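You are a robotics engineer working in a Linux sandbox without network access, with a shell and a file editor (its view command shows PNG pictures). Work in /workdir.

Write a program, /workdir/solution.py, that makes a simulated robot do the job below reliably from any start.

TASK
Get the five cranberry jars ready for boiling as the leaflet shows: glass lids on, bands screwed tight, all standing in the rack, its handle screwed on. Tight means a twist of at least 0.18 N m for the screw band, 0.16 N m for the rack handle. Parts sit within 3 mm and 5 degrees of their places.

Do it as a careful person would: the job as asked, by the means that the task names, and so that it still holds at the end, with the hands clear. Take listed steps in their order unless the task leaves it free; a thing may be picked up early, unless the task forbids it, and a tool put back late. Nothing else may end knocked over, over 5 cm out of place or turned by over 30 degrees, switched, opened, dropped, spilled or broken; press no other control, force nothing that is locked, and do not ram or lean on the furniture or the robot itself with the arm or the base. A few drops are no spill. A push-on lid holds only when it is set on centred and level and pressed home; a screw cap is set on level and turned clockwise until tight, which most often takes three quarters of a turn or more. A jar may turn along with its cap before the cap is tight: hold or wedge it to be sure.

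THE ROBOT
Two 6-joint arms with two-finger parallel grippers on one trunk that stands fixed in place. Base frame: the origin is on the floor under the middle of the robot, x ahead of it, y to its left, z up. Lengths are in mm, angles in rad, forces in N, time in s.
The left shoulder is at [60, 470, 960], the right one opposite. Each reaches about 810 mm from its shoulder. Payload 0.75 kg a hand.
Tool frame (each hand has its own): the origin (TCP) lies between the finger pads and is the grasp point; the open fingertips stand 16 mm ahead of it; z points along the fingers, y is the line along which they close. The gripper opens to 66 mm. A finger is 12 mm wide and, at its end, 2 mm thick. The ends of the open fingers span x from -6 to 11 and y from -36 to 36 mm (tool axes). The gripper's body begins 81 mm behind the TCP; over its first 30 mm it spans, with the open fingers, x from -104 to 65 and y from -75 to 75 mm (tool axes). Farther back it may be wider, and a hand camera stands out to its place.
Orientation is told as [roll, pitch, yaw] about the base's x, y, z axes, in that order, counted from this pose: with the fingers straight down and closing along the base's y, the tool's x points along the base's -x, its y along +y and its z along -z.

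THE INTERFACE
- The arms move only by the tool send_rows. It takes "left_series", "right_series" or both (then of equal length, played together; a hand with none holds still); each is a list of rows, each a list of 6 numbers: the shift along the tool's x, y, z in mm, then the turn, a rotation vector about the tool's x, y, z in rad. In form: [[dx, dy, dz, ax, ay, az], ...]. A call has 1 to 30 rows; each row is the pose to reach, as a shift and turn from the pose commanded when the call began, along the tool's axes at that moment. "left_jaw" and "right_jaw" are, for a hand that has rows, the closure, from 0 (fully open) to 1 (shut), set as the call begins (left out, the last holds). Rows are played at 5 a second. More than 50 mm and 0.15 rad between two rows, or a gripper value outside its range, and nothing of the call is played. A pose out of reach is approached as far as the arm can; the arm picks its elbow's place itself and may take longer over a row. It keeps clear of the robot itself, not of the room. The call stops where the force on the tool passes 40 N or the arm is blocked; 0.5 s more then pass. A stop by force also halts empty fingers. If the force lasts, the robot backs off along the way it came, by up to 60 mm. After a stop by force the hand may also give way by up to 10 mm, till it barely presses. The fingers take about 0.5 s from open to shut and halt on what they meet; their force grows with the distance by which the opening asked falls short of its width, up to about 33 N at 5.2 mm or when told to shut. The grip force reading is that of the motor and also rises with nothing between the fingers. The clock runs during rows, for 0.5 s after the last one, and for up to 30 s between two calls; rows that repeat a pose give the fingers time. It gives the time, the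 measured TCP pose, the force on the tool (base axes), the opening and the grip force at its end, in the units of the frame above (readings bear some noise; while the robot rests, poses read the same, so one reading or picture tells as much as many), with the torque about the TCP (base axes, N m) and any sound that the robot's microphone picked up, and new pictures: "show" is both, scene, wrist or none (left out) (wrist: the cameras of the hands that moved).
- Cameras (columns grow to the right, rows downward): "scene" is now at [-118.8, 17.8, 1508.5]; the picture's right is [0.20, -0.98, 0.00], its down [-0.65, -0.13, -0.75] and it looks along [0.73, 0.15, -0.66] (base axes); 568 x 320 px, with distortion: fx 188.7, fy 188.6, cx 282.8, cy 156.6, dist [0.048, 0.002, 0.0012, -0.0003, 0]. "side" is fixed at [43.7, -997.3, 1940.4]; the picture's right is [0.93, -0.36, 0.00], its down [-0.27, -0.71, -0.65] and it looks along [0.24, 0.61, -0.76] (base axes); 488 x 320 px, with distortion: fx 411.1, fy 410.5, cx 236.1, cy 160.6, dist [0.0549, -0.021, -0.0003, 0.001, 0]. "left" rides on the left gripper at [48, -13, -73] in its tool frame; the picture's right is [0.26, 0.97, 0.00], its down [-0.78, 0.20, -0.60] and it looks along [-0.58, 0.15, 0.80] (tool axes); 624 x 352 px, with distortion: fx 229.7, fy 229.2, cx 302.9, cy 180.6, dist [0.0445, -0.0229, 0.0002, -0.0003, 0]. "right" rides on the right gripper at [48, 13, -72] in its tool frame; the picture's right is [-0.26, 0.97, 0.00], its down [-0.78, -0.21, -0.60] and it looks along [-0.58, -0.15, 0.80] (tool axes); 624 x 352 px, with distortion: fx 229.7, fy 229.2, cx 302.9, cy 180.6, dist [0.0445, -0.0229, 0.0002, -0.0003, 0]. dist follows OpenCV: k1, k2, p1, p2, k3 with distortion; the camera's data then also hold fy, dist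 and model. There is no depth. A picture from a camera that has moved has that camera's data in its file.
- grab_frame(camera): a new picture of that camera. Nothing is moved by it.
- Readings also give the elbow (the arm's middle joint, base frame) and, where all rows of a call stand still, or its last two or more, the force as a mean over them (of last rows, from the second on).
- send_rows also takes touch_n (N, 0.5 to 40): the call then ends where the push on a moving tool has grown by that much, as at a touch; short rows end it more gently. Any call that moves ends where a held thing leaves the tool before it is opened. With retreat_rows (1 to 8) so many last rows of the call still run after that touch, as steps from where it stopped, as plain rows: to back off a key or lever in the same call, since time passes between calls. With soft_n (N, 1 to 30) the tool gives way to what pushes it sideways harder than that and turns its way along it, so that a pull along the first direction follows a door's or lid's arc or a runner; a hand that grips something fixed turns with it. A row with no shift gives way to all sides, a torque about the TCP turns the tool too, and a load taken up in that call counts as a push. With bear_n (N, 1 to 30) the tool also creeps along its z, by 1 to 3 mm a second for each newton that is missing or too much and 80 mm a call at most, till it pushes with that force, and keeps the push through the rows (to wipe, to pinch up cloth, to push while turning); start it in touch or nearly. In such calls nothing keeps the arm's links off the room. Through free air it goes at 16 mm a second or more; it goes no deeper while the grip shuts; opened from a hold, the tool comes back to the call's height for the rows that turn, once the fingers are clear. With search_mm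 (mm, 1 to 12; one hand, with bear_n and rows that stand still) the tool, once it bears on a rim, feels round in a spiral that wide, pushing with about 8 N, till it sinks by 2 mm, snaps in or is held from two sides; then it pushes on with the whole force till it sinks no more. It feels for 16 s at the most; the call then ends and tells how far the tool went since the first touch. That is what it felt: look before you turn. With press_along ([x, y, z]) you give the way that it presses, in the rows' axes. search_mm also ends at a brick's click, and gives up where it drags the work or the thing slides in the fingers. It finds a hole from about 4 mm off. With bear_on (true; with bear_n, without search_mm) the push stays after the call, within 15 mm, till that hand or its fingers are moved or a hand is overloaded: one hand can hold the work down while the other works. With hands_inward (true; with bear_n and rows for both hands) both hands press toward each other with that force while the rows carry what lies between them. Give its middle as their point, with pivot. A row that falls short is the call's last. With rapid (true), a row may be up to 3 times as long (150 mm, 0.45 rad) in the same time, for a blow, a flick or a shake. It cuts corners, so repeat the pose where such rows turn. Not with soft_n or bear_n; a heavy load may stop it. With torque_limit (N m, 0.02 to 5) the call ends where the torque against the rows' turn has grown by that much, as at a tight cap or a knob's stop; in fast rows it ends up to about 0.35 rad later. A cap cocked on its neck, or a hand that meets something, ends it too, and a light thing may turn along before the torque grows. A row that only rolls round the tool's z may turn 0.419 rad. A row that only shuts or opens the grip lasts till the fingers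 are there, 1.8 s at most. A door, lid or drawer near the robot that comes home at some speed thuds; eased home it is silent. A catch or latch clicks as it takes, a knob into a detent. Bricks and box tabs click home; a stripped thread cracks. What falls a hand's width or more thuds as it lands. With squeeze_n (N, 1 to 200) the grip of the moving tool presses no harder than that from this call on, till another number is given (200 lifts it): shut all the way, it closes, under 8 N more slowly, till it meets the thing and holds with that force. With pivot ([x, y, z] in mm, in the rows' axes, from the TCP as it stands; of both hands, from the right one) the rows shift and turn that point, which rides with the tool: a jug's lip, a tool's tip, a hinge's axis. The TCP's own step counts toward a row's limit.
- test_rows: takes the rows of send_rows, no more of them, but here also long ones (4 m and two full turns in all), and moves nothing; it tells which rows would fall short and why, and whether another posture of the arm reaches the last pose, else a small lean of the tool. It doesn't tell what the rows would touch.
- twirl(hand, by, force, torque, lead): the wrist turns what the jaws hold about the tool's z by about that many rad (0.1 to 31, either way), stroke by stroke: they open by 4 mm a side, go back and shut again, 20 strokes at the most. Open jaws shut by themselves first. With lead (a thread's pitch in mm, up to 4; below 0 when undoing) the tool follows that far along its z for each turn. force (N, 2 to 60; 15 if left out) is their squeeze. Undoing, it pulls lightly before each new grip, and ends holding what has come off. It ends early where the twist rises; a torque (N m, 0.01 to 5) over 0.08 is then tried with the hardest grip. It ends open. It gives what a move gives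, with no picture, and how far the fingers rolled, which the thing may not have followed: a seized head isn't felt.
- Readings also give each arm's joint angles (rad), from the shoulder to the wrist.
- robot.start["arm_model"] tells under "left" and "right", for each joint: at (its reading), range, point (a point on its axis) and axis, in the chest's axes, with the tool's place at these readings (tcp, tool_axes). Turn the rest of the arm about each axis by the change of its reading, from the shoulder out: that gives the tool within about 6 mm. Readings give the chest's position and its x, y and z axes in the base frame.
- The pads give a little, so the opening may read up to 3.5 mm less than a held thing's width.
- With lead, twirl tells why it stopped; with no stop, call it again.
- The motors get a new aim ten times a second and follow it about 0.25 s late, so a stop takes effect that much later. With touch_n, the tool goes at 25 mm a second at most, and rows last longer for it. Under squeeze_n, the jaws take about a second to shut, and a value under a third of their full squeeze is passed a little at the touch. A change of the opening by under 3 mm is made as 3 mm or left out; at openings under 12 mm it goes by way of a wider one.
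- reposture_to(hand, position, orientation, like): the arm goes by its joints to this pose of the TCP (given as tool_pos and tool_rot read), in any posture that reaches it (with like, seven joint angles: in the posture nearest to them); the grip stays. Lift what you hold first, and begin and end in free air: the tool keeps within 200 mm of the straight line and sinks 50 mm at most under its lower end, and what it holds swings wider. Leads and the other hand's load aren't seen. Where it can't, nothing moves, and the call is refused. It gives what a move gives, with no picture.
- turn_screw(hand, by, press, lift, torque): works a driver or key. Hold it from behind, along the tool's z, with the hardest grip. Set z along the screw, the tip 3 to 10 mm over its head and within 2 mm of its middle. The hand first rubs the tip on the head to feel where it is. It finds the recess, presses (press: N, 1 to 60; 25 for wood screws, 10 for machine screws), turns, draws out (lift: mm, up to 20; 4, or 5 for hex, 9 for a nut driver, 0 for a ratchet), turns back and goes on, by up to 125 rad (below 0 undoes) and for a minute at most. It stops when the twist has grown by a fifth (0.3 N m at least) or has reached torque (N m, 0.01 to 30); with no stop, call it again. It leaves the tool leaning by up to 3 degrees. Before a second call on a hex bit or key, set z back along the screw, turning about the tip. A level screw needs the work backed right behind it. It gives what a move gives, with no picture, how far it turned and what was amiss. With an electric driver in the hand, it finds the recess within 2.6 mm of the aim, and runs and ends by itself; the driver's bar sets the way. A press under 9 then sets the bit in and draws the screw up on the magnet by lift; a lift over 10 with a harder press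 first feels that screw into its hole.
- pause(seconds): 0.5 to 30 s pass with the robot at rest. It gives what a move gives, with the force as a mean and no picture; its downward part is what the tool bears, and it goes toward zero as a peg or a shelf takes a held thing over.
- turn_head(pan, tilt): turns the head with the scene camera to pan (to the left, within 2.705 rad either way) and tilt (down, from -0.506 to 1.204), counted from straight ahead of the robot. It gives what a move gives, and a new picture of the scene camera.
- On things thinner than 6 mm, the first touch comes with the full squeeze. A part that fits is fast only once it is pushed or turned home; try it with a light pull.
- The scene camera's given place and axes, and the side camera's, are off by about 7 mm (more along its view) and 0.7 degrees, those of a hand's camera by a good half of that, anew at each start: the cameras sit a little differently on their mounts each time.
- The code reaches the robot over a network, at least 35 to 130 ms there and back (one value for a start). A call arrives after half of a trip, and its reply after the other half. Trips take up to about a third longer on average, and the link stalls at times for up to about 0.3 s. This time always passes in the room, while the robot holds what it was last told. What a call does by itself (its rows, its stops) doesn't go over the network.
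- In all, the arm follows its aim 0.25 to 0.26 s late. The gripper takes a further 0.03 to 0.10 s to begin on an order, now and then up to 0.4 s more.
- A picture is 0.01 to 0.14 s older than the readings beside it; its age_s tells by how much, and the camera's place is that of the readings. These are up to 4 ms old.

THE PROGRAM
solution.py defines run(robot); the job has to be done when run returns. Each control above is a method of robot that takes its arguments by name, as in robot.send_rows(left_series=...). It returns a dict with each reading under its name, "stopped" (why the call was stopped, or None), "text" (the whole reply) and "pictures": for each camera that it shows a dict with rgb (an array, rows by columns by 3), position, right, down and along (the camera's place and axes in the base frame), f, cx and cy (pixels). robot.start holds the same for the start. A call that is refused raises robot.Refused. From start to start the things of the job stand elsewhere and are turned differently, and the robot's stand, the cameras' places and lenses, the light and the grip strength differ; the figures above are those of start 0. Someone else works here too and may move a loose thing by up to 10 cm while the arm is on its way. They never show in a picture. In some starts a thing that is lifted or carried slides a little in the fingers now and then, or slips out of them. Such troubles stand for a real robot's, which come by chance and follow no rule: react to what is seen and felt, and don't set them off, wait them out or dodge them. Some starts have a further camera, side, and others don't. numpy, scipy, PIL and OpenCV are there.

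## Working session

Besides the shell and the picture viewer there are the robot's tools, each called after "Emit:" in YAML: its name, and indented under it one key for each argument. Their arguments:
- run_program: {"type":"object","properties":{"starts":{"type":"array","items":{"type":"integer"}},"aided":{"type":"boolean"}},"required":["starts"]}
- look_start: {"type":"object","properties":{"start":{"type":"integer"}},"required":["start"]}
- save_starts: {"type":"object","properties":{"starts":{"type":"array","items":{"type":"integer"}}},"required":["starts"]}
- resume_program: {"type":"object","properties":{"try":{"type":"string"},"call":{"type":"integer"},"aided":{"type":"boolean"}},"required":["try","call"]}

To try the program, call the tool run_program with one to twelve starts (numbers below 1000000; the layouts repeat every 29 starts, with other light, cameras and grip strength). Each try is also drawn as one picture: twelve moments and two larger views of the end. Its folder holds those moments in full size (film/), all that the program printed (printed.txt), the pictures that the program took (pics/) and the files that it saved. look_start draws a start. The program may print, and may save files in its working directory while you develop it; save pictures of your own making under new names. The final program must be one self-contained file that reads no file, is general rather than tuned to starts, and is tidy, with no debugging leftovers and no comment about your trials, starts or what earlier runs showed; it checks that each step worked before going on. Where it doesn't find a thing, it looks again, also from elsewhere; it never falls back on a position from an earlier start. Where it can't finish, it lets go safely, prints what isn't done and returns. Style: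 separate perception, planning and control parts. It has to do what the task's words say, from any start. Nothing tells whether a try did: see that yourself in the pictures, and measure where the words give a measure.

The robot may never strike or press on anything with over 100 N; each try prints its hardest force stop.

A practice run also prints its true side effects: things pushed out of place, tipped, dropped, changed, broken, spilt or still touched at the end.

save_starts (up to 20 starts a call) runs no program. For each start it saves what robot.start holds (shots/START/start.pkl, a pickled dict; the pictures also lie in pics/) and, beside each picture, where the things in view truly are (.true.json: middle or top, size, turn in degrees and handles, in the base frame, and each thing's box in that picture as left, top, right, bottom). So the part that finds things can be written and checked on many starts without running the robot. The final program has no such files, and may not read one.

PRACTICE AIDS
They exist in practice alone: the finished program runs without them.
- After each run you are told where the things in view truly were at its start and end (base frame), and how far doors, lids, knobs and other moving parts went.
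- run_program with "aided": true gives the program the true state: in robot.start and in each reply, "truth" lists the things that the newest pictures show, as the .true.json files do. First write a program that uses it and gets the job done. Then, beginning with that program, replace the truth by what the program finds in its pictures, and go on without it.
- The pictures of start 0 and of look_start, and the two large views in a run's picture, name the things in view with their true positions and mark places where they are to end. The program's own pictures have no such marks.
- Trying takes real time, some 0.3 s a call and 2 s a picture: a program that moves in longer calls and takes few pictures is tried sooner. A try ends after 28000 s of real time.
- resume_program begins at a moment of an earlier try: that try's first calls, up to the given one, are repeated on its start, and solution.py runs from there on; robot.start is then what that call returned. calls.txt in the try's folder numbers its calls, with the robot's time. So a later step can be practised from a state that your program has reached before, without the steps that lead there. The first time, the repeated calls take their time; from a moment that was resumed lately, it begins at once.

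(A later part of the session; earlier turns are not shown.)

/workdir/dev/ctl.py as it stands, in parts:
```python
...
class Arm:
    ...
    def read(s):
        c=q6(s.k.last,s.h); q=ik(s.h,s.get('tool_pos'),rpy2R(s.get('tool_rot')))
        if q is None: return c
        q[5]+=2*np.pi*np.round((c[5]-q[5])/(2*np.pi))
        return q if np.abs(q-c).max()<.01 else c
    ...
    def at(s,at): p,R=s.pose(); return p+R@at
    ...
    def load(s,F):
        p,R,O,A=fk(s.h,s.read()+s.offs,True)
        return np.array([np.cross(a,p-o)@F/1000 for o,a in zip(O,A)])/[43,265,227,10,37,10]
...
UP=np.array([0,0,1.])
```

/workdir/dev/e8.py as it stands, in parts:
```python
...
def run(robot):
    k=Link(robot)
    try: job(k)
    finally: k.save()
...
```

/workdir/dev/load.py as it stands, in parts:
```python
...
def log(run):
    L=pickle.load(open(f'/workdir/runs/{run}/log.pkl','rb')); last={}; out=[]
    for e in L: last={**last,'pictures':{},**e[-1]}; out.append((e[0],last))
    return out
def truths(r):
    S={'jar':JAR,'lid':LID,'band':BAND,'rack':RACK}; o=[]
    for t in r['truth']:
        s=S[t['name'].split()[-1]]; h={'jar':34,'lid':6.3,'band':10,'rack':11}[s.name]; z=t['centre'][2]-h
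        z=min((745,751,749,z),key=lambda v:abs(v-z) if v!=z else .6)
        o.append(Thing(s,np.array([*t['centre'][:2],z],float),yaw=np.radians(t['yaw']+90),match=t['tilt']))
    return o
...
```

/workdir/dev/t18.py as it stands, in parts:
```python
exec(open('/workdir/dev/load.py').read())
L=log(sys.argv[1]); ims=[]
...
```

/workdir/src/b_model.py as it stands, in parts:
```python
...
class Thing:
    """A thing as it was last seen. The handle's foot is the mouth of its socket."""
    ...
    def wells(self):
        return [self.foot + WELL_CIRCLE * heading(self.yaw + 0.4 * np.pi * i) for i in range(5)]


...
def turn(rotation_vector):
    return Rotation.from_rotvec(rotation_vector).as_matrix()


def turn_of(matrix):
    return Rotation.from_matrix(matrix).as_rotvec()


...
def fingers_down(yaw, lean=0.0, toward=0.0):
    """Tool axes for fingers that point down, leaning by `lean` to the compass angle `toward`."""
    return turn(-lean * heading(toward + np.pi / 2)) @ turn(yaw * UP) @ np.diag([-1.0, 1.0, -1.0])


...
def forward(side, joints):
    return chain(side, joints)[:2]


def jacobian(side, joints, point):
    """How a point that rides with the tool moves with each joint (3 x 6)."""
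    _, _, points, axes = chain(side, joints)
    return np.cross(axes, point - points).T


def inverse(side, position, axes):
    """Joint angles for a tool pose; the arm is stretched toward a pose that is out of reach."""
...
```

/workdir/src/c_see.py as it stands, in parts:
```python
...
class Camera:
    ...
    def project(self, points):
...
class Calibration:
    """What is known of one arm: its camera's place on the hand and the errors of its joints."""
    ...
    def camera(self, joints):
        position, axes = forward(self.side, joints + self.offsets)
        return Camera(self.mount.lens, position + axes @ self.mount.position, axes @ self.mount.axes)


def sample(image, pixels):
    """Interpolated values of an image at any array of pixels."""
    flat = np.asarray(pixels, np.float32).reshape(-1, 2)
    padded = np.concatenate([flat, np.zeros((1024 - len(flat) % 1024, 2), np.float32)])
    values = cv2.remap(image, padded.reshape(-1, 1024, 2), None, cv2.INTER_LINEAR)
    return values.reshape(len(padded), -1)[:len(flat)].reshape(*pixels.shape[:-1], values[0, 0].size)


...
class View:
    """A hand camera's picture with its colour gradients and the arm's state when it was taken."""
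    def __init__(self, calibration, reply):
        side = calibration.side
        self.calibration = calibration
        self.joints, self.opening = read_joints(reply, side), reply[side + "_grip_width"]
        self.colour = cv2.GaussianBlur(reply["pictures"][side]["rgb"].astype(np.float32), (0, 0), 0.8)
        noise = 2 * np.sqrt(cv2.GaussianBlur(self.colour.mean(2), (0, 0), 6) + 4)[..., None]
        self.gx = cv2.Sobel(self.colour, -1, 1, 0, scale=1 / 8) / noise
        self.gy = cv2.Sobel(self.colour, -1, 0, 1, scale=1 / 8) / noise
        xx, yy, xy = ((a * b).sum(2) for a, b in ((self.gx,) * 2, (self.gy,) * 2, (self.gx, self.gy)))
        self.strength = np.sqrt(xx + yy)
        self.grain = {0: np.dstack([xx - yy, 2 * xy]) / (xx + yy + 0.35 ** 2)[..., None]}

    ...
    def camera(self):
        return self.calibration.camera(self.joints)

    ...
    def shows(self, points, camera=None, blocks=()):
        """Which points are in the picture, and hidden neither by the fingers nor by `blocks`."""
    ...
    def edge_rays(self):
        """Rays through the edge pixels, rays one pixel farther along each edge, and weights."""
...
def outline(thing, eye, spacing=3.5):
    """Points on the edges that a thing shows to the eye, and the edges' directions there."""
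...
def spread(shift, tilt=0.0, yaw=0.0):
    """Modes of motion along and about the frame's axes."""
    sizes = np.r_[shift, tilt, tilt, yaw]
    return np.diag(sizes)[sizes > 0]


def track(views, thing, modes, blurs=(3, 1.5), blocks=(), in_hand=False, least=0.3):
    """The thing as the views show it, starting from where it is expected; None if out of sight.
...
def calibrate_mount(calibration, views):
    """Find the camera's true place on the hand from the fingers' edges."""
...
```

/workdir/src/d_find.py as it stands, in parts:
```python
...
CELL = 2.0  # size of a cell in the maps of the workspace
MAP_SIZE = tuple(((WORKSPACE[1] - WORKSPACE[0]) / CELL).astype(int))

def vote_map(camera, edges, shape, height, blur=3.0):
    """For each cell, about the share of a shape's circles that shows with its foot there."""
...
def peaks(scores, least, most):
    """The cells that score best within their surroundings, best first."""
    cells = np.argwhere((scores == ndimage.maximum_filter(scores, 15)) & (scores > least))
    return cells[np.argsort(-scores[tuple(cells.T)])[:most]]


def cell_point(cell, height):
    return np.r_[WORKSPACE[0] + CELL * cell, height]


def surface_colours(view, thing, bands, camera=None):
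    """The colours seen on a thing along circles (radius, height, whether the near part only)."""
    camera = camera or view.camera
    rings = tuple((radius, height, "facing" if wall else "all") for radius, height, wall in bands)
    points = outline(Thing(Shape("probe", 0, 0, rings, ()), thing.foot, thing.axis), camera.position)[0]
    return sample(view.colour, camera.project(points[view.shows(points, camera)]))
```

View /workdir/view/a.png

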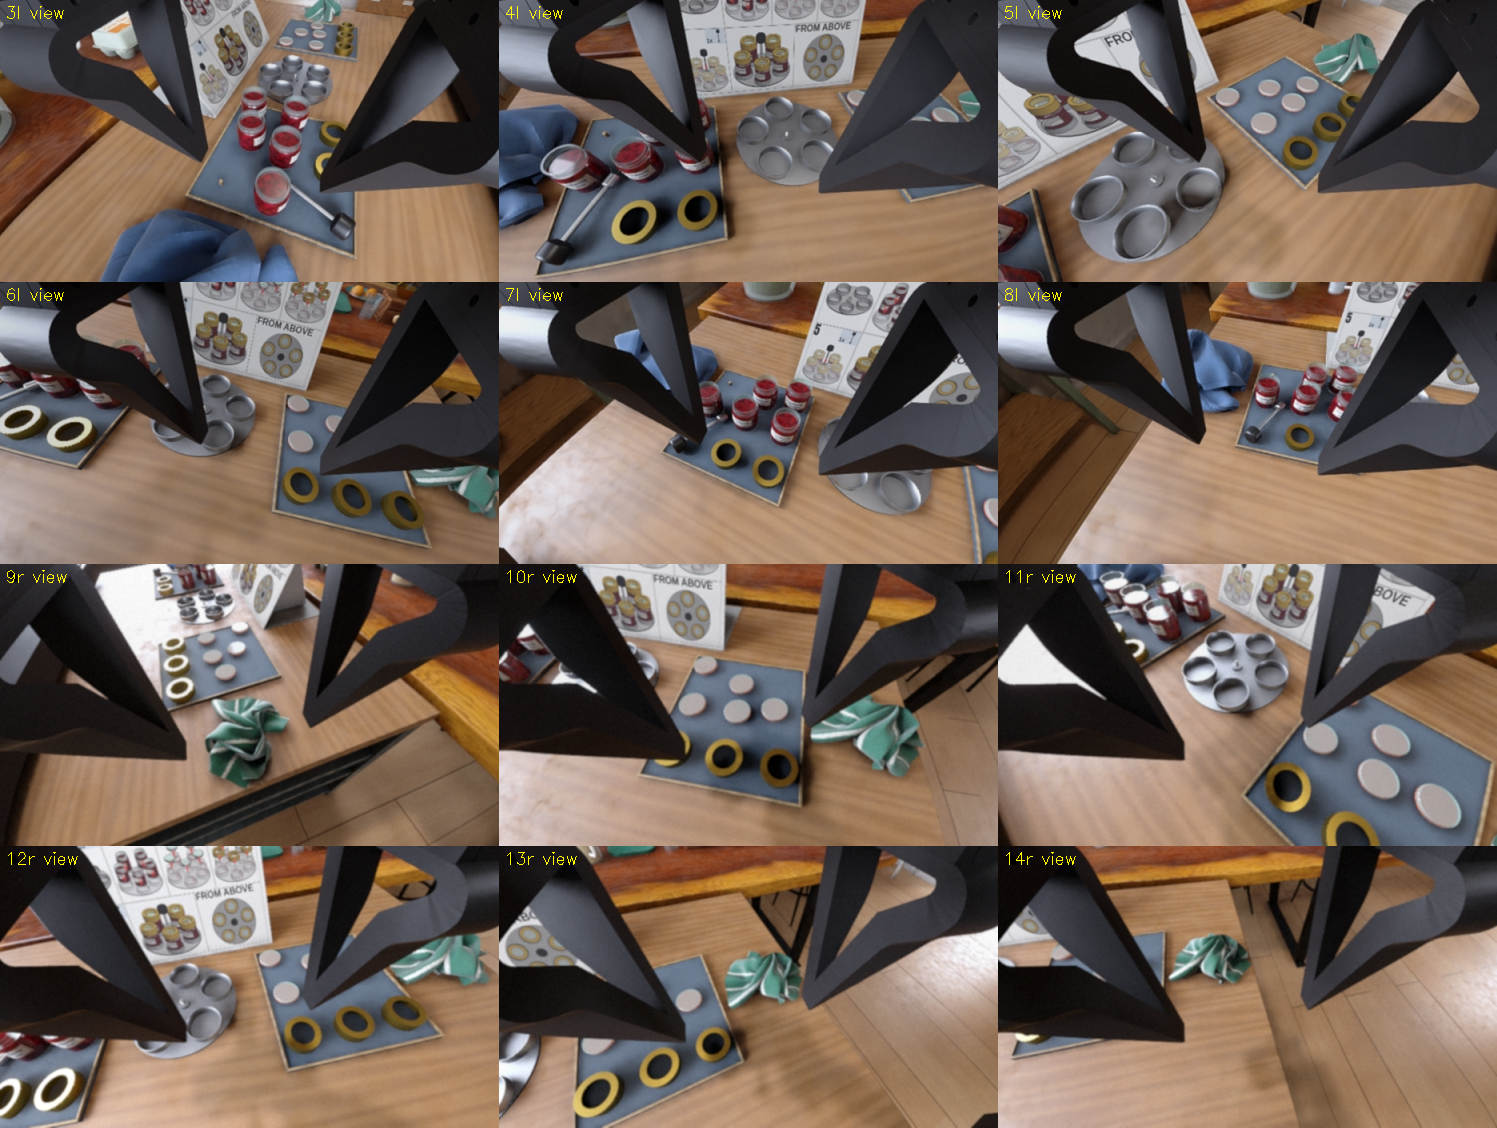

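```bash
cd /workdir; cat > dev/t19.py <<'E'
# candidates + colour features for all survey views, labelled with truth
exec(open('/workdir/dev/load.py').read())
from multiprocessing import Pool
def work(run):
    L=log(run); T={}
    for t,r in L:
        for th in truths(r): T[(th.shape.name,)+tuple(th.foot[:2].round())]=th
    T=list(T.values()); T+=[Thing(WELL,w) for t in T if t.shape is RACK for w in t.wells()]
    out=[]
    for h in SIDES:
        c=Calibration(h,L[0][1]); R=[r for t,r in L if h in r['pictures'] and r[h+'_grip_width']>60]; V=[View(c,r) for r in R]; calibrate_mount(c,V[:4])
        for i,v in enumerate(V):
            e=v.edge_rays()
            for s in (JAR,LID,BAND,WELL):
                m=vote_map(v.camera,e,s,750)
                for cell in peaks(m,.15,12):
                    th=track([v],Thing(s,cell_point(cell,750)),spread([3,3,6],.025),blurs=(2,),least=.5)
                    if th is None or th.match<.3: continue
                    cols={k:surface_colours(v,th,b) for k,b in dict(top=((4,s.height,0),(10,s.height,0),(15,s.height,0)),ring=((s.radius-4.5,s.height,0),),wall=((s.radius,s.height*.5,1),(s.radius,s.height*.25,1),(s.radius,s.height*.62,1)),fill=((8,54,0),(16,54,0)),out=((s.radius+7,0,1),)).items()}
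                    d={k:min([gap(th.foot,t.foot) for t in T if t.shape.name==k]+[999]) for k in('jar','lid','band','well')}
                    out.append(dict(run=run,h=h,i=i,s=s.name,vote=m[tuple(cell)],match=th.match,foot=th.foot,axis=th.axis,cols=cols,d=d,px=v.camera.project(th.at(s.height)),dist=np.linalg.norm(th.foot-v.camera.position),
                        crop=cv2.getRectSubPix(v.colour,(2*int(45*230/np.linalg.norm(th.foot-v.camera.position)),)*2,tuple(map(float,v.camera.project(th.at(s.height*.6))))).astype(np.uint8)))
    return out
runs=[f.split('/')[-1] for f in sorted(glob.glob('runs/01[45]_*'))]
with Pool(2) as p: R=sum(p.map(work,runs),[])
pickle.dump(R,open('dev/cands.pkl','wb')); print(len(R))
E
time OMP_NUM_THREADS=1 python3 dev/t19.py; python3 - <<'E'
import pickle
s=pickle.load(open('/workdir/runs/015_start52/log.pkl','rb'))[0][2]
for j in s['arm_model']['left']['joints']: print(j)
print(s.keys())
E
```

```text
6065
real	0m52.388s
user	1m27.850s
sys	0m2.127s
Traceback (most recent call last):
  File "<stdin>", line 3, in <module>
KeyError: 'joints'
```

```bash
cd /workdir; python3 - <<'E'
import pickle,numpy as np
s=pickle.load(open('/workdir/runs/015_start52/log.pkl','rb'))[0][2]
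print([ (j['range']) for j in s['arm_model']['left'] ] if isinstance(s['arm_model']['left'],list) else {k:(v if k=='range' else type(v)) for k,v in s['arm_model']['left'].items()})
E
cat > dev/t20.py <<'E'
exec(open('/workdir/dev/load.py').read())
R=pickle.load(open('dev/cands.pkl','rb'))
def med(c): return np.median(c,0) if len(c) else np.full(3,np.nan)
def gold(c): return np.mean((c[:,1]-c[:,2]>.22*(c[:,1]+c[:,2]+10))&(c[:,1]>.72*c[:,0])) if len(c) else 0
def red(c): return np.mean((c[:,0]-c[:,1]>.25*(c[:,1]+c[:,0]+10))&(c[:,2]>.8*c[:,1])) if len(c) else 0
def white(c): return np.mean(c.min(1)>200) if len(c) else 0
def sat(c): return np.median((c.max(1)-c.min(1))/(c.max(1)+10)) if len(c) else 1
def lum(c): return np.median(c.mean(1)) if len(c) else np.nan
def rough(c): return np.percentile(np.abs(c.mean(1)-lum(c)),80)/(lum(c)+10) if len(c) else 1
F={'band':dict(goldw=lambda c:gold(c['wall']),goldr=lambda c:gold(c['ring']),gr_w=lambda c:gold(c['ring'])+white(c['ring']),hole=lambda c:lum(c['top'])/lum(c['ring'])),
 'lid':dict(rough=lambda c:rough(np.vstack([c['top'],c['ring']])),sat=lambda c:sat(c['top']),lum=lambda c:lum(c['top']),rel=lambda c:lum(c['top'])/lum(c['out']),rb=lambda c:med(c['top'])[0]/med(c['top'])[2],rbo=lambda c:med(c['top'])[0]/med(c['top'])[2]/(med(c['out'])[0]/med(c['out'])[2])),
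 'jar':dict(redw=lambda c:red(c['wall']),redf=lambda c:red(c['fill']),rf_w=lambda c:red(c['fill'])+white(c['fill'])),
 'well':dict(sat=lambda c:sat(np.vstack([c['top'],c['wall']])),lum=lambda c:lum(c['top']))}
for s in F:
    A=[r for r in R if r['s']==s and r['dist']<480]; thr={'band':.7,'lid':.55,'jar':.4,'well':.38}[s]
    P=[r for r in A if r['d'][s]<30 and r['match']>thr]; N=[r for r in A if r['d'][s]>45 and r['match']>thr]
    print(s,len(P),len(N))
    for k,f in {'match':None,'vote':None,**F[s]}.items():
        for nm,S in (('+',P),('-',N)): print('  %6s'%k,nm,np.nanpercentile([r[k] if f is None else f(r['cols']) for r in S],[1,5,20,50,80,95,99]))
E
python3 dev/t20.py 2>/dev/null
```

```text
{'at': <class 'list'>, 'range': [[-3.05433, 3.05433], [-1.81514, 1.22173], [0.0, 0.0], [0.03491, 3.10669], [-3.05433, 3.05433], [-1.8326, 2.19911], [-3.05433, 3.05433]], 'point': <class 'list'>, 'axis': <class 'list'>, 'slides': <class 'list'>, 'tcp': <class 'list'>, 'tool_axes': <class 'list'>}
band 319 0
   match + [0.74 0.8  0.86 0.9  0.92 0.94 0.96]
   match - nan
    vote + [0.26 0.45 0.65 0.79 0.86 0.91 0.96]
    vote - nan
   goldw + [0.02 0.11 0.31 0.43 0.62 0.73 0.78]
   goldw - nan
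   goldr + [0.   0.   0.67 1.   1.   1.   1.  ]
   goldr - nan
    gr_w + [0.   0.43 0.93 1.   1.   1.   1.  ]
    gr_w - nan
    hole + [0.04 0.06 0.15 0.3  0.41 0.55 0.6 ]
    hole - nan
lid 280 159
   match + [0.57 0.6  0.69 0.74 0.8  0.85 0.87]
   match - [0.55 0.55 0.56 0.6  0.65 0.7  0.76]
    vote + [0.45 0.49 0.62 0.72 0.82 0.94 1.01]
    vote - [0.26 0.29 0.38 0.47 0.57 0.72 0.85]
   rough + [0.01 0.01 0.01 0.01 0.02 0.04 0.05]
   rough - [0.08 0.09 0.18 0.38 0.67 0.93 1.62]
     sat + [0.01 0.02 0.04 0.11 0.14 0.21 0.21]
     sat - [0.02 0.04 0.18 0.5  0.64 0.69 0.72]
     lum + [143.91 154.23 165.63 178.48 202.08 217.78 230.02]
     lum - [ 20.4   33.78  57.75  75.15 103.98 151.44 181.55]
     rel + [1.34 1.41 1.47 1.58 1.74 1.91 2.07]
     rel - [0.21 0.4  0.61 0.82 1.17 1.67 1.94]
      rb + [0.97 1.   1.03 1.12 1.18 1.27 1.29]
      rb - [0.76 0.91 1.07 2.02 2.9  3.47 4.17]
     rbo + [1.07 1.23 1.35 1.4  1.44 1.47 1.49]
     rbo - [0.46 0.71 1.   1.6  2.15 3.95 5.47]
jar 260 38
   match + [0.41 0.43 0.5  0.63 0.73 0.82 0.84]
   match - [0.4  0.4  0.41 0.42 0.44 0.48 0.5 ]
    vote + [0.2  0.25 0.32 0.45 0.6  0.74 0.86]
    vote - [0.19 0.2  0.22 0.44 0.53 0.67 0.82]
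    redw + [0.   0.06 0.14 0.28 0.45 0.67 0.79]
    redw - [0. 0. 0. 0. 0. 0. 0.]
    redf + [0.   0.   0.48 0.69 0.78 0.83 0.89]
    redf - [0. 0. 0. 0. 0. 0. 0.]
    rf_w + [0.   0.29 0.52 0.69 0.79 0.86 1.  ]
    rf_w - [0.   0.   0.   0.   0.   0.2  0.35]
well 331 596
   match + [0.41 0.43 0.51 0.6  0.67 0.72 0.77]
   match - [0.38 0.39 0.43 0.53 0.65 0.72 0.77]
    vote + [0.17 0.22 0.3  0.4  0.54 0.72 0.88]
    vote - [0.18 0.21 0.26 0.4  0.54 0.63 0.77]
     sat + [0.02 0.02 0.04 0.06 0.09 0.13 0.19]
     sat - [0.06 0.11 0.16 0.25 0.41 0.56 0.65]
     lum + [ 78.95  88.74 102.17 118.95 144.63 176.99 216.44]
     lum - [  4.6   10.24  28.65  59.96  88.73 174.65 221.59]
```

```bash
cd /workdir; python3 - <<'E'
s=open('src/d_find.py').read()
i=s.index('def surface_colours')
s=s[:i]+'''def surface_colours(view, thing, rings, camera=None):
    """The colours that a view shows along circles on a thing (given like a shape's rings)."""
    camera = camera or view.camera
    points = outline(Thing(Shape("probe", 0, 0, rings, ()), thing.foot, thing.axis), camera.position, 2.5)[0]
    return sample(view.colour, camera.project(points[view.shows(points, camera)]))


def looks_right(view, thing, camera=None):
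    """Whether outline and colours are those of that kind of thing."""
    shape = thing.shape
    if shape is JAR:
        rings = ((27.0, 17.0, "facing"), (27.0, 38.0, "facing"), (8.0, 54.0, "all"), (16.0, 54.0, "all"))
        red, green, blue = surface_colours(view, thing, rings, camera).T
        cranberry = (red - green > 0.25 * (red + green + 10)) & (blue > 0.8 * green)
        return thing.match > 0.36 and cranberry.sum() > 0.1 * len(red) + 3
    if shape is RACK:
        plate = surface_colours(view, thing, ((25.0, 3.5, "all"), (35.0, 3.5, "all")), camera)
        return thing.match > 0.35 and len(plate) > 9 and np.median(np.ptp(plate, axis=1) / (plate.max(1) + 10)) < 0.2
    middle, rim = (surface_colours(view, thing, [(radius, shape.height, "all") for radius in radii], camera).mean(1)
                   for radii in ((5.0, 10.0, 15.0), (shape.radius - 4.5,)))
    if min(len(middle), len(rim)) < 8:
        return False
    if shape is BAND:
        return thing.match > 0.66 and np.median(middle) < 0.75 * np.median(rim)
    level = np.median(middle)
    return thing.match > 0.5 and level > 110 and np.percentile(np.abs(np.r_[middle, rim] - level), 80) < 0.07 * level


def rack_guesses(camera, edges):
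    """Likely places of the rack: where a rim and five wells show together."""
    wells, rim = vote_map(camera, edges, WELL, TABLE, 4.0), vote_map(camera, edges, RACK, TABLE, 5.0)
    wells = np.minimum(wells, 0.5)
    yaws = np.arange(0, 0.4 * np.pi, 0.07)
    scores = np.array([sum(np.roll(wells, -np.round(well[:2] / CELL).astype(int), (0, 1))
                           for well in Thing(RACK, np.zeros(3), yaw=yaw).wells()) for yaw in yaws])
    return [Thing(RACK, cell_point(cell, TABLE), yaw=yaws[scores[:, cell[0], cell[1]].argmax()])
            for cell in peaks(scores.max(0) + rim, 0.6, 2)]


def detect(view, shapes, looseness=1.0):
    """All things of these shapes that stand on the table or the trays in one view."""
    camera, edges, found = view.camera, view.edge_rays(), []
    for shape in shapes:
        if shape is RACK:
            guesses, modes = rack_guesses(camera, edges), spread([4, 4, 8 * looseness], 0.03 * looseness, 0.05)
        else:
            cells = peaks(vote_map(camera, edges, shape, TRAY), 0.17 if shape is JAR else 0.3, 10)
            guesses = [Thing(shape, cell_point(cell, TRAY)) for cell in cells]
            modes = spread([3, 3, 6 * looseness], 0.025 * looseness)
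        fits = [track([view], guess, modes, (3, 1.5) if shape is RACK else (2,), least=0.5) for guess in guesses]
        found += [fit for fit in fits if fit is not None and looks_right(view, fit)]
    found.sort(key=lambda thing: -thing.match)
    return [thing for i, thing in enumerate(found) if all(gap(thing.foot, other.foot) > 30 for other in found[:i])]


Fix = namedtuple("Fix", "view shape height local")  # a thing's top: its true height, and where a camera saw it


def fixes_of(view, thing):
    camera = view.camera
    if thing.shape is RACK:
        level = turn(np.cross(UP, thing.axis))
        tops = [thing.at(WELL.height) + level @ (well - thing.foot) for well in thing.wells()]
        return [Fix(view, WELL, TABLE + WELL.height, (top - camera.position) @ camera.axes) for top in tops]
    top = thing.at(thing.shape.height)
    return [Fix(view, thing.shape, TRAY + thing.shape.height, (top - camera.position) @ camera.axes)]


def calibrate_joints(calibrations, fixes):
    """Find the joints' errors for which all views agree on where things are, and on their heights.

    Gives the number of pairs of sightings that then agree.
    """
    views = list(dict.fromkeys(fix.view for fix in fixes))
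    owner = np.array([views.index(fix.view) for fix in fixes])
    kinds = np.array([fix.shape.name for fix in fixes])
    first, second = np.nonzero((kinds[:, None] == kinds) & (owner[:, None] < owner))
    spreads = np.r_[JOINT_ERROR, JOINT_ERROR, np.tile(JOINT_SCATTER, len(views))]
    errors = np.zeros((2 + len(views), 6))  # of both arms, then what each single view adds
    for width in np.repeat((22, 14, 8, 5, 3), 3):
        points, slopes, depths = [], np.zeros((len(fixes), 3, *errors.shape)), []
        for i, fix in enumerate(fixes):
            calibration, own = fix.view.calibration, 2 + owner[i]
            arm, joints = SIDES.index(calibration.side), fix.view.joints + errors[own]
            camera = calibration.camera(joints)
            ray = camera.axes @ fix.local
            point = camera.hit(ray, fix.height)
            motion = jacobian(calibration.side, joints + calibration.offsets, point)
            motion[:2] -= np.outer(ray[:2] / ray[2], motion[2])
            slopes[i, :, arm] = slopes[i, :, own] = motion
            points.append([point[0], point[1], camera.position[2] + ray[2] - fix.height])
            depths.append([-ray[2], np.linalg.norm(ray)])
        points, slopes, (drop, distance) = np.array(points), slopes.reshape(len(fixes), 3, -1), np.array(depths).T
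        noise = 0.3 + 0.0015 * distance ** 2 / drop
        apart, variance = (points[first] - points[second])[:, :2], noise[first] ** 2 + noise[second] ** 2
        alike = np.exp(-(apart ** 2).sum(1) / (2 * (width ** 2 + 2 * variance)))
        company = np.bincount(np.r_[first, second], np.r_[alike, alike], len(fixes))
        weights = np.r_[np.repeat(2 * alike / (variance + 0.1 * width ** 2) / (1 + company[first]), 2),
                        1 / ((0.025 * drop) ** 2 + points[:, 2] ** 2)]
        rows = np.vstack([(slopes[first] - slopes[second])[:, :2].reshape(-1, errors.size), slopes[:, 2]])
        pull = rows.T * weights
        errors -= np.linalg.solve(pull @ rows + np.diag(spreads ** -2.0),
                                  pull @ np.r_[apart.ravel(), points[:, 2]] + errors.ravel() / spreads ** 2).reshape(-1, 6)
        for calibration, offsets in zip(calibrations, errors):
            calibration.offsets = offsets.copy()
    return int((alike > 0.5).sum())
'''
s=s.replace('''MAP_SIZE = tuple''','''JOINT_ERROR = np.array([0.015, 0.01, 0.012, 0.035, 0.02, 0.04])  # typical lasting errors of the readings
JOINT_SCATTER = np.array([0.001, 0.001, 0.001, 0.002, 0.002, 0.002])  # and what differs from pose to pose
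MAP_SIZE = tuple''')
open('src/d_find.py','w').write(s)
E
cat > dev/t21.py <<'E'
# survey calibration vs truth
exec(open('/workdir/dev/load.py').read())
from multiprocessing import Pool
def work(run):
    L=log(run); T={}
    for t,r in L:
        for th in truths(r): T[(th.shape.name,)+tuple(th.foot[:2].round())]=th
    T=list(T.values()); T+=[Thing(WELL,w) for t in T if t.shape is RACK for w in t.wells()]
    C=[];F=[];cnt=[]; t0=time.time()
    for h in SIDES:
        c=Calibration(h,L[0][1]); C.append(c); R=[r for t,r in L if h in r['pictures'] and r[h+'_grip_width']>60]; V=[View(c,r) for r in R]; calibrate_mount(c,V[:4])
        for v in V[1:]:
            D=detect(v,(RACK,JAR,LID,BAND)); cnt.append(''.join(sorted(d.shape.name[0] for d in D)))
            for d in D: F+=fixes_of(v,d)
    t1=time.time(); n=calibrate_joints(C,F); t2=time.time(); off=[c.offsets.copy() for c in C]
    def resid(o,full=False):
        for c,oo in zip(C,o.reshape(2,6)): c.offsets=oo
        E=[]
        for f,t in zip(F,A):
            cam=f.view.camera; ray=cam.axes@f.local; top=t.at(t.shape.height); E.append(np.r_[(cam.hit(ray,top[2])-top)[:2],(cam.position+ray)[2]-top[2],np.linalg.norm(ray)])
        E=np.array(E)
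        return E if full else np.r_[(E[:,:2]/(E[:,3:]*.004)).ravel(),o/np.tile(JOINT_ERROR,2)]
    A=[min((t for t in T if t.shape is f.shape),key=lambda t:gap(t.foot,f.view.camera.hit(f.view.camera.axes@f.local,f.height))) for f in F]
    E=resid(np.concatenate(off),True); o=least_squares(resid,np.concatenate(off),loss='cauchy').x; E2=resid(o,True)
    s='%s n%d/%d t%.1f %.1f  xy med %.1f (%.1f) bad %d | '%(run[4:],n,len(F),t1-t0,t2-t1,np.median(np.hypot(*E[:,:2].T)),np.median(np.hypot(*E2[:,:2].T)),(np.hypot(*E2[:,:2].T)>8).sum())
    for h,a,b in zip(SIDES,off,o.reshape(2,6)):
        q=inverse(h,np.array([300,0,860.]),fingers_down(-OUTWARD[h])); (p,R),(p2,R2)=forward(h,q+a),forward(h,q+b); s+=' %s %s'%((p-p2).round(1),np.degrees(turn_of(R@R2.T)).round(1))
    return s,cnt,[(f.shape.name,e[2]/e[3]*100) for f,e in zip(F,E2)]
runs=[f.split('/')[-1] for f in sorted(glob.glob('runs/015_*'))]
with Pool(2) as p: R=p.map(work,runs)
for s,cnt,_ in R: print(s); print('   ',' '.join(cnt))
for k in('jar','lid','band','well'): print(k,'z err % of range',np.percentile([e for r in R for n,e in r[2] if n==k],[5,25,50,75,95]))
E
time OMP_NUM_THREADS=1 python3 dev/t21.py
```

```text
start52 n162/89 t4.1 0.1  xy med 7.1 (1.1) bad 2 |  [-4.9 -2.   0.1] [-0.1  0.1 -0.5] [-5.9 -3.3  0.9] [-0.5 -0.2 -0.6]
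    bjjjjj bbjjr bblllllr bbbbbllr bbjjjjj bjjjjj bblll bbllll bbllllr bbbllr bbbll 
start53 n174/94 t4.5 0.1  xy med 3.3 (1.2) bad 3 |  [-1.2  1.4  0.1] [ 0.1 -0.   0.4] [-0.4  2.2 -0.3] [-0.3 -0.1  0.5]
    bjjjjjl bbjjlr bbblllllr bbbbbllr bbjjjjjl bjjjjjjj ll bbbllll bjlllr bbbbjjlr bbbll 
start54 n213/100 t4.1 0.1  xy med 7.6 (1.6) bad 1 |  [ 7.  -1.1  0.1] [-0.3  0.1  0.1] [ 8.9  0.1 -0.7] [ 0.4  0.3 -0.1]
    bjjjjjlr bbjjjr bblllllr bbbbblllr bbjjjjj bjjjj llll bbblllll bjlllr bbbbbllr bbblll l
start55 n191/96 t4.0 0.1  xy med 9.2 (1.7) bad 4 |  [-7.5 -2.6 -0. ] [ 0.  -0.1 -0.8] [-6.1 -2.8 -0.8] [-0.9  0.  -0.2]
    jjjjj bbjjjr bjjlllllr bbbbbr bbjjjjjr jjj bbllr bbblllll bjllllr bbllr bbbll l
start56 n254/106 t4.1 0.2  xy med 4.6 (1.1) bad 0 |  [ 1.5 -1.9  0.5] [-0.3  0.  -0.2] [ 2.5 -1.3 -0.2] [-0.1 -0.1 -0.3]
    bbjjjjllr bbjjjjlr bblllr bbbbbllr bbjjjjl bjjjjj blll bbblllll bjjllllr bbbbbjjllr bbblll bb
start57 n201/97 t3.9 0.1  xy med 6.6 (1.6) bad 5 |  [ 4.3 -2.4 -1.7] [-0.5 -0.  -0.4] [ 6.5 -1.6 -0.6] [-0.   0.2 -0.5]
    bjjjjjj bbjjjr blllllr bbblr bjjjjjr bjj bblllll bbblllll bjjlllllr bbbbjllr bbbll b
start58 n264/110 t4.1 0.2  xy med 3.5 (1.0) bad 2 |  [ 2.5 -0.  -0.1] [-0.2 -0.1  0.1] [ 3.1  0.8 -0.2] [0.2 0.  0. ]
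    bbjjjjjlr bbjjjr bblllllr bbbbllr bbjjjjj bjjjj bbllrr bbblllll bjllllllr bbbbblr bbbll b
start60 n259/107 t4.2 0.2  xy med 4.2 (1.0) bad 2 |  [ 1.1 -1.9  0.1] [-0.3  0.  -0.3] [ 1.7 -1.4  0.1] [-0.1 -0.  -0.4]
    bjjjjjlr bbjjjr bbbjllr bbbbjjllr bbjjjjjr bjjjj b bbbllll bbjlllllr bbbbbr bbblllr ll
jar z err % of range [-2.13 -1.02 -0.29  0.32  1.88]
lid z err % of range [-2.89 -1.01  0.11  1.01  2.36]
band z err % of range [-1.39 -0.49 -0.18  0.21  1.04]
well z err % of range [-1.31 -0.78 -0.39  0.12  1.03]
real	0m20.389s
user	0m38.689s
sys	0m1.146s
```

```bash
cd /workdir
python3 dev/lp.py 013_start1 -l; python3 dev/lp.py 013_start2 -l
```

```text
0s:start 0r:start 0l:start 0s:start 1s:head 4s:truth 6l:move 12l:move 14l:move 15l:move 19l:grip 20l:move 22s:move 22l:move 24r:move 25r:move 28s:grip 28r:grip 29l:ho 36r:move 38r:move 43r:probe 45r:in 54r:stroke 56r:grip 70r:stroke 72r:grip 86r:stroke 88r:grip 98r:stroke 100r:grip 101s:move 101r:move
0s:start 0r:start 0l:start 0s:start 1s:head 4s:truth 6l:move 12l:move 14l:move 15l:move 19l:grip 21l:move 24l:move 26l:move 31l:probe 33l:in 42l:stroke 44l:grip 58l:stroke 60l:grip 74l:stroke 76l:grip 86l:stroke 88l:grip 89s:move 89l:move
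```

```bash
cd /workdir; python3 dev/lp.py 013_start1 14 15 19 20 22l 24 25 28r 36 38 43 56 -c 3 -s 0.85
```

```text
(no output)
```

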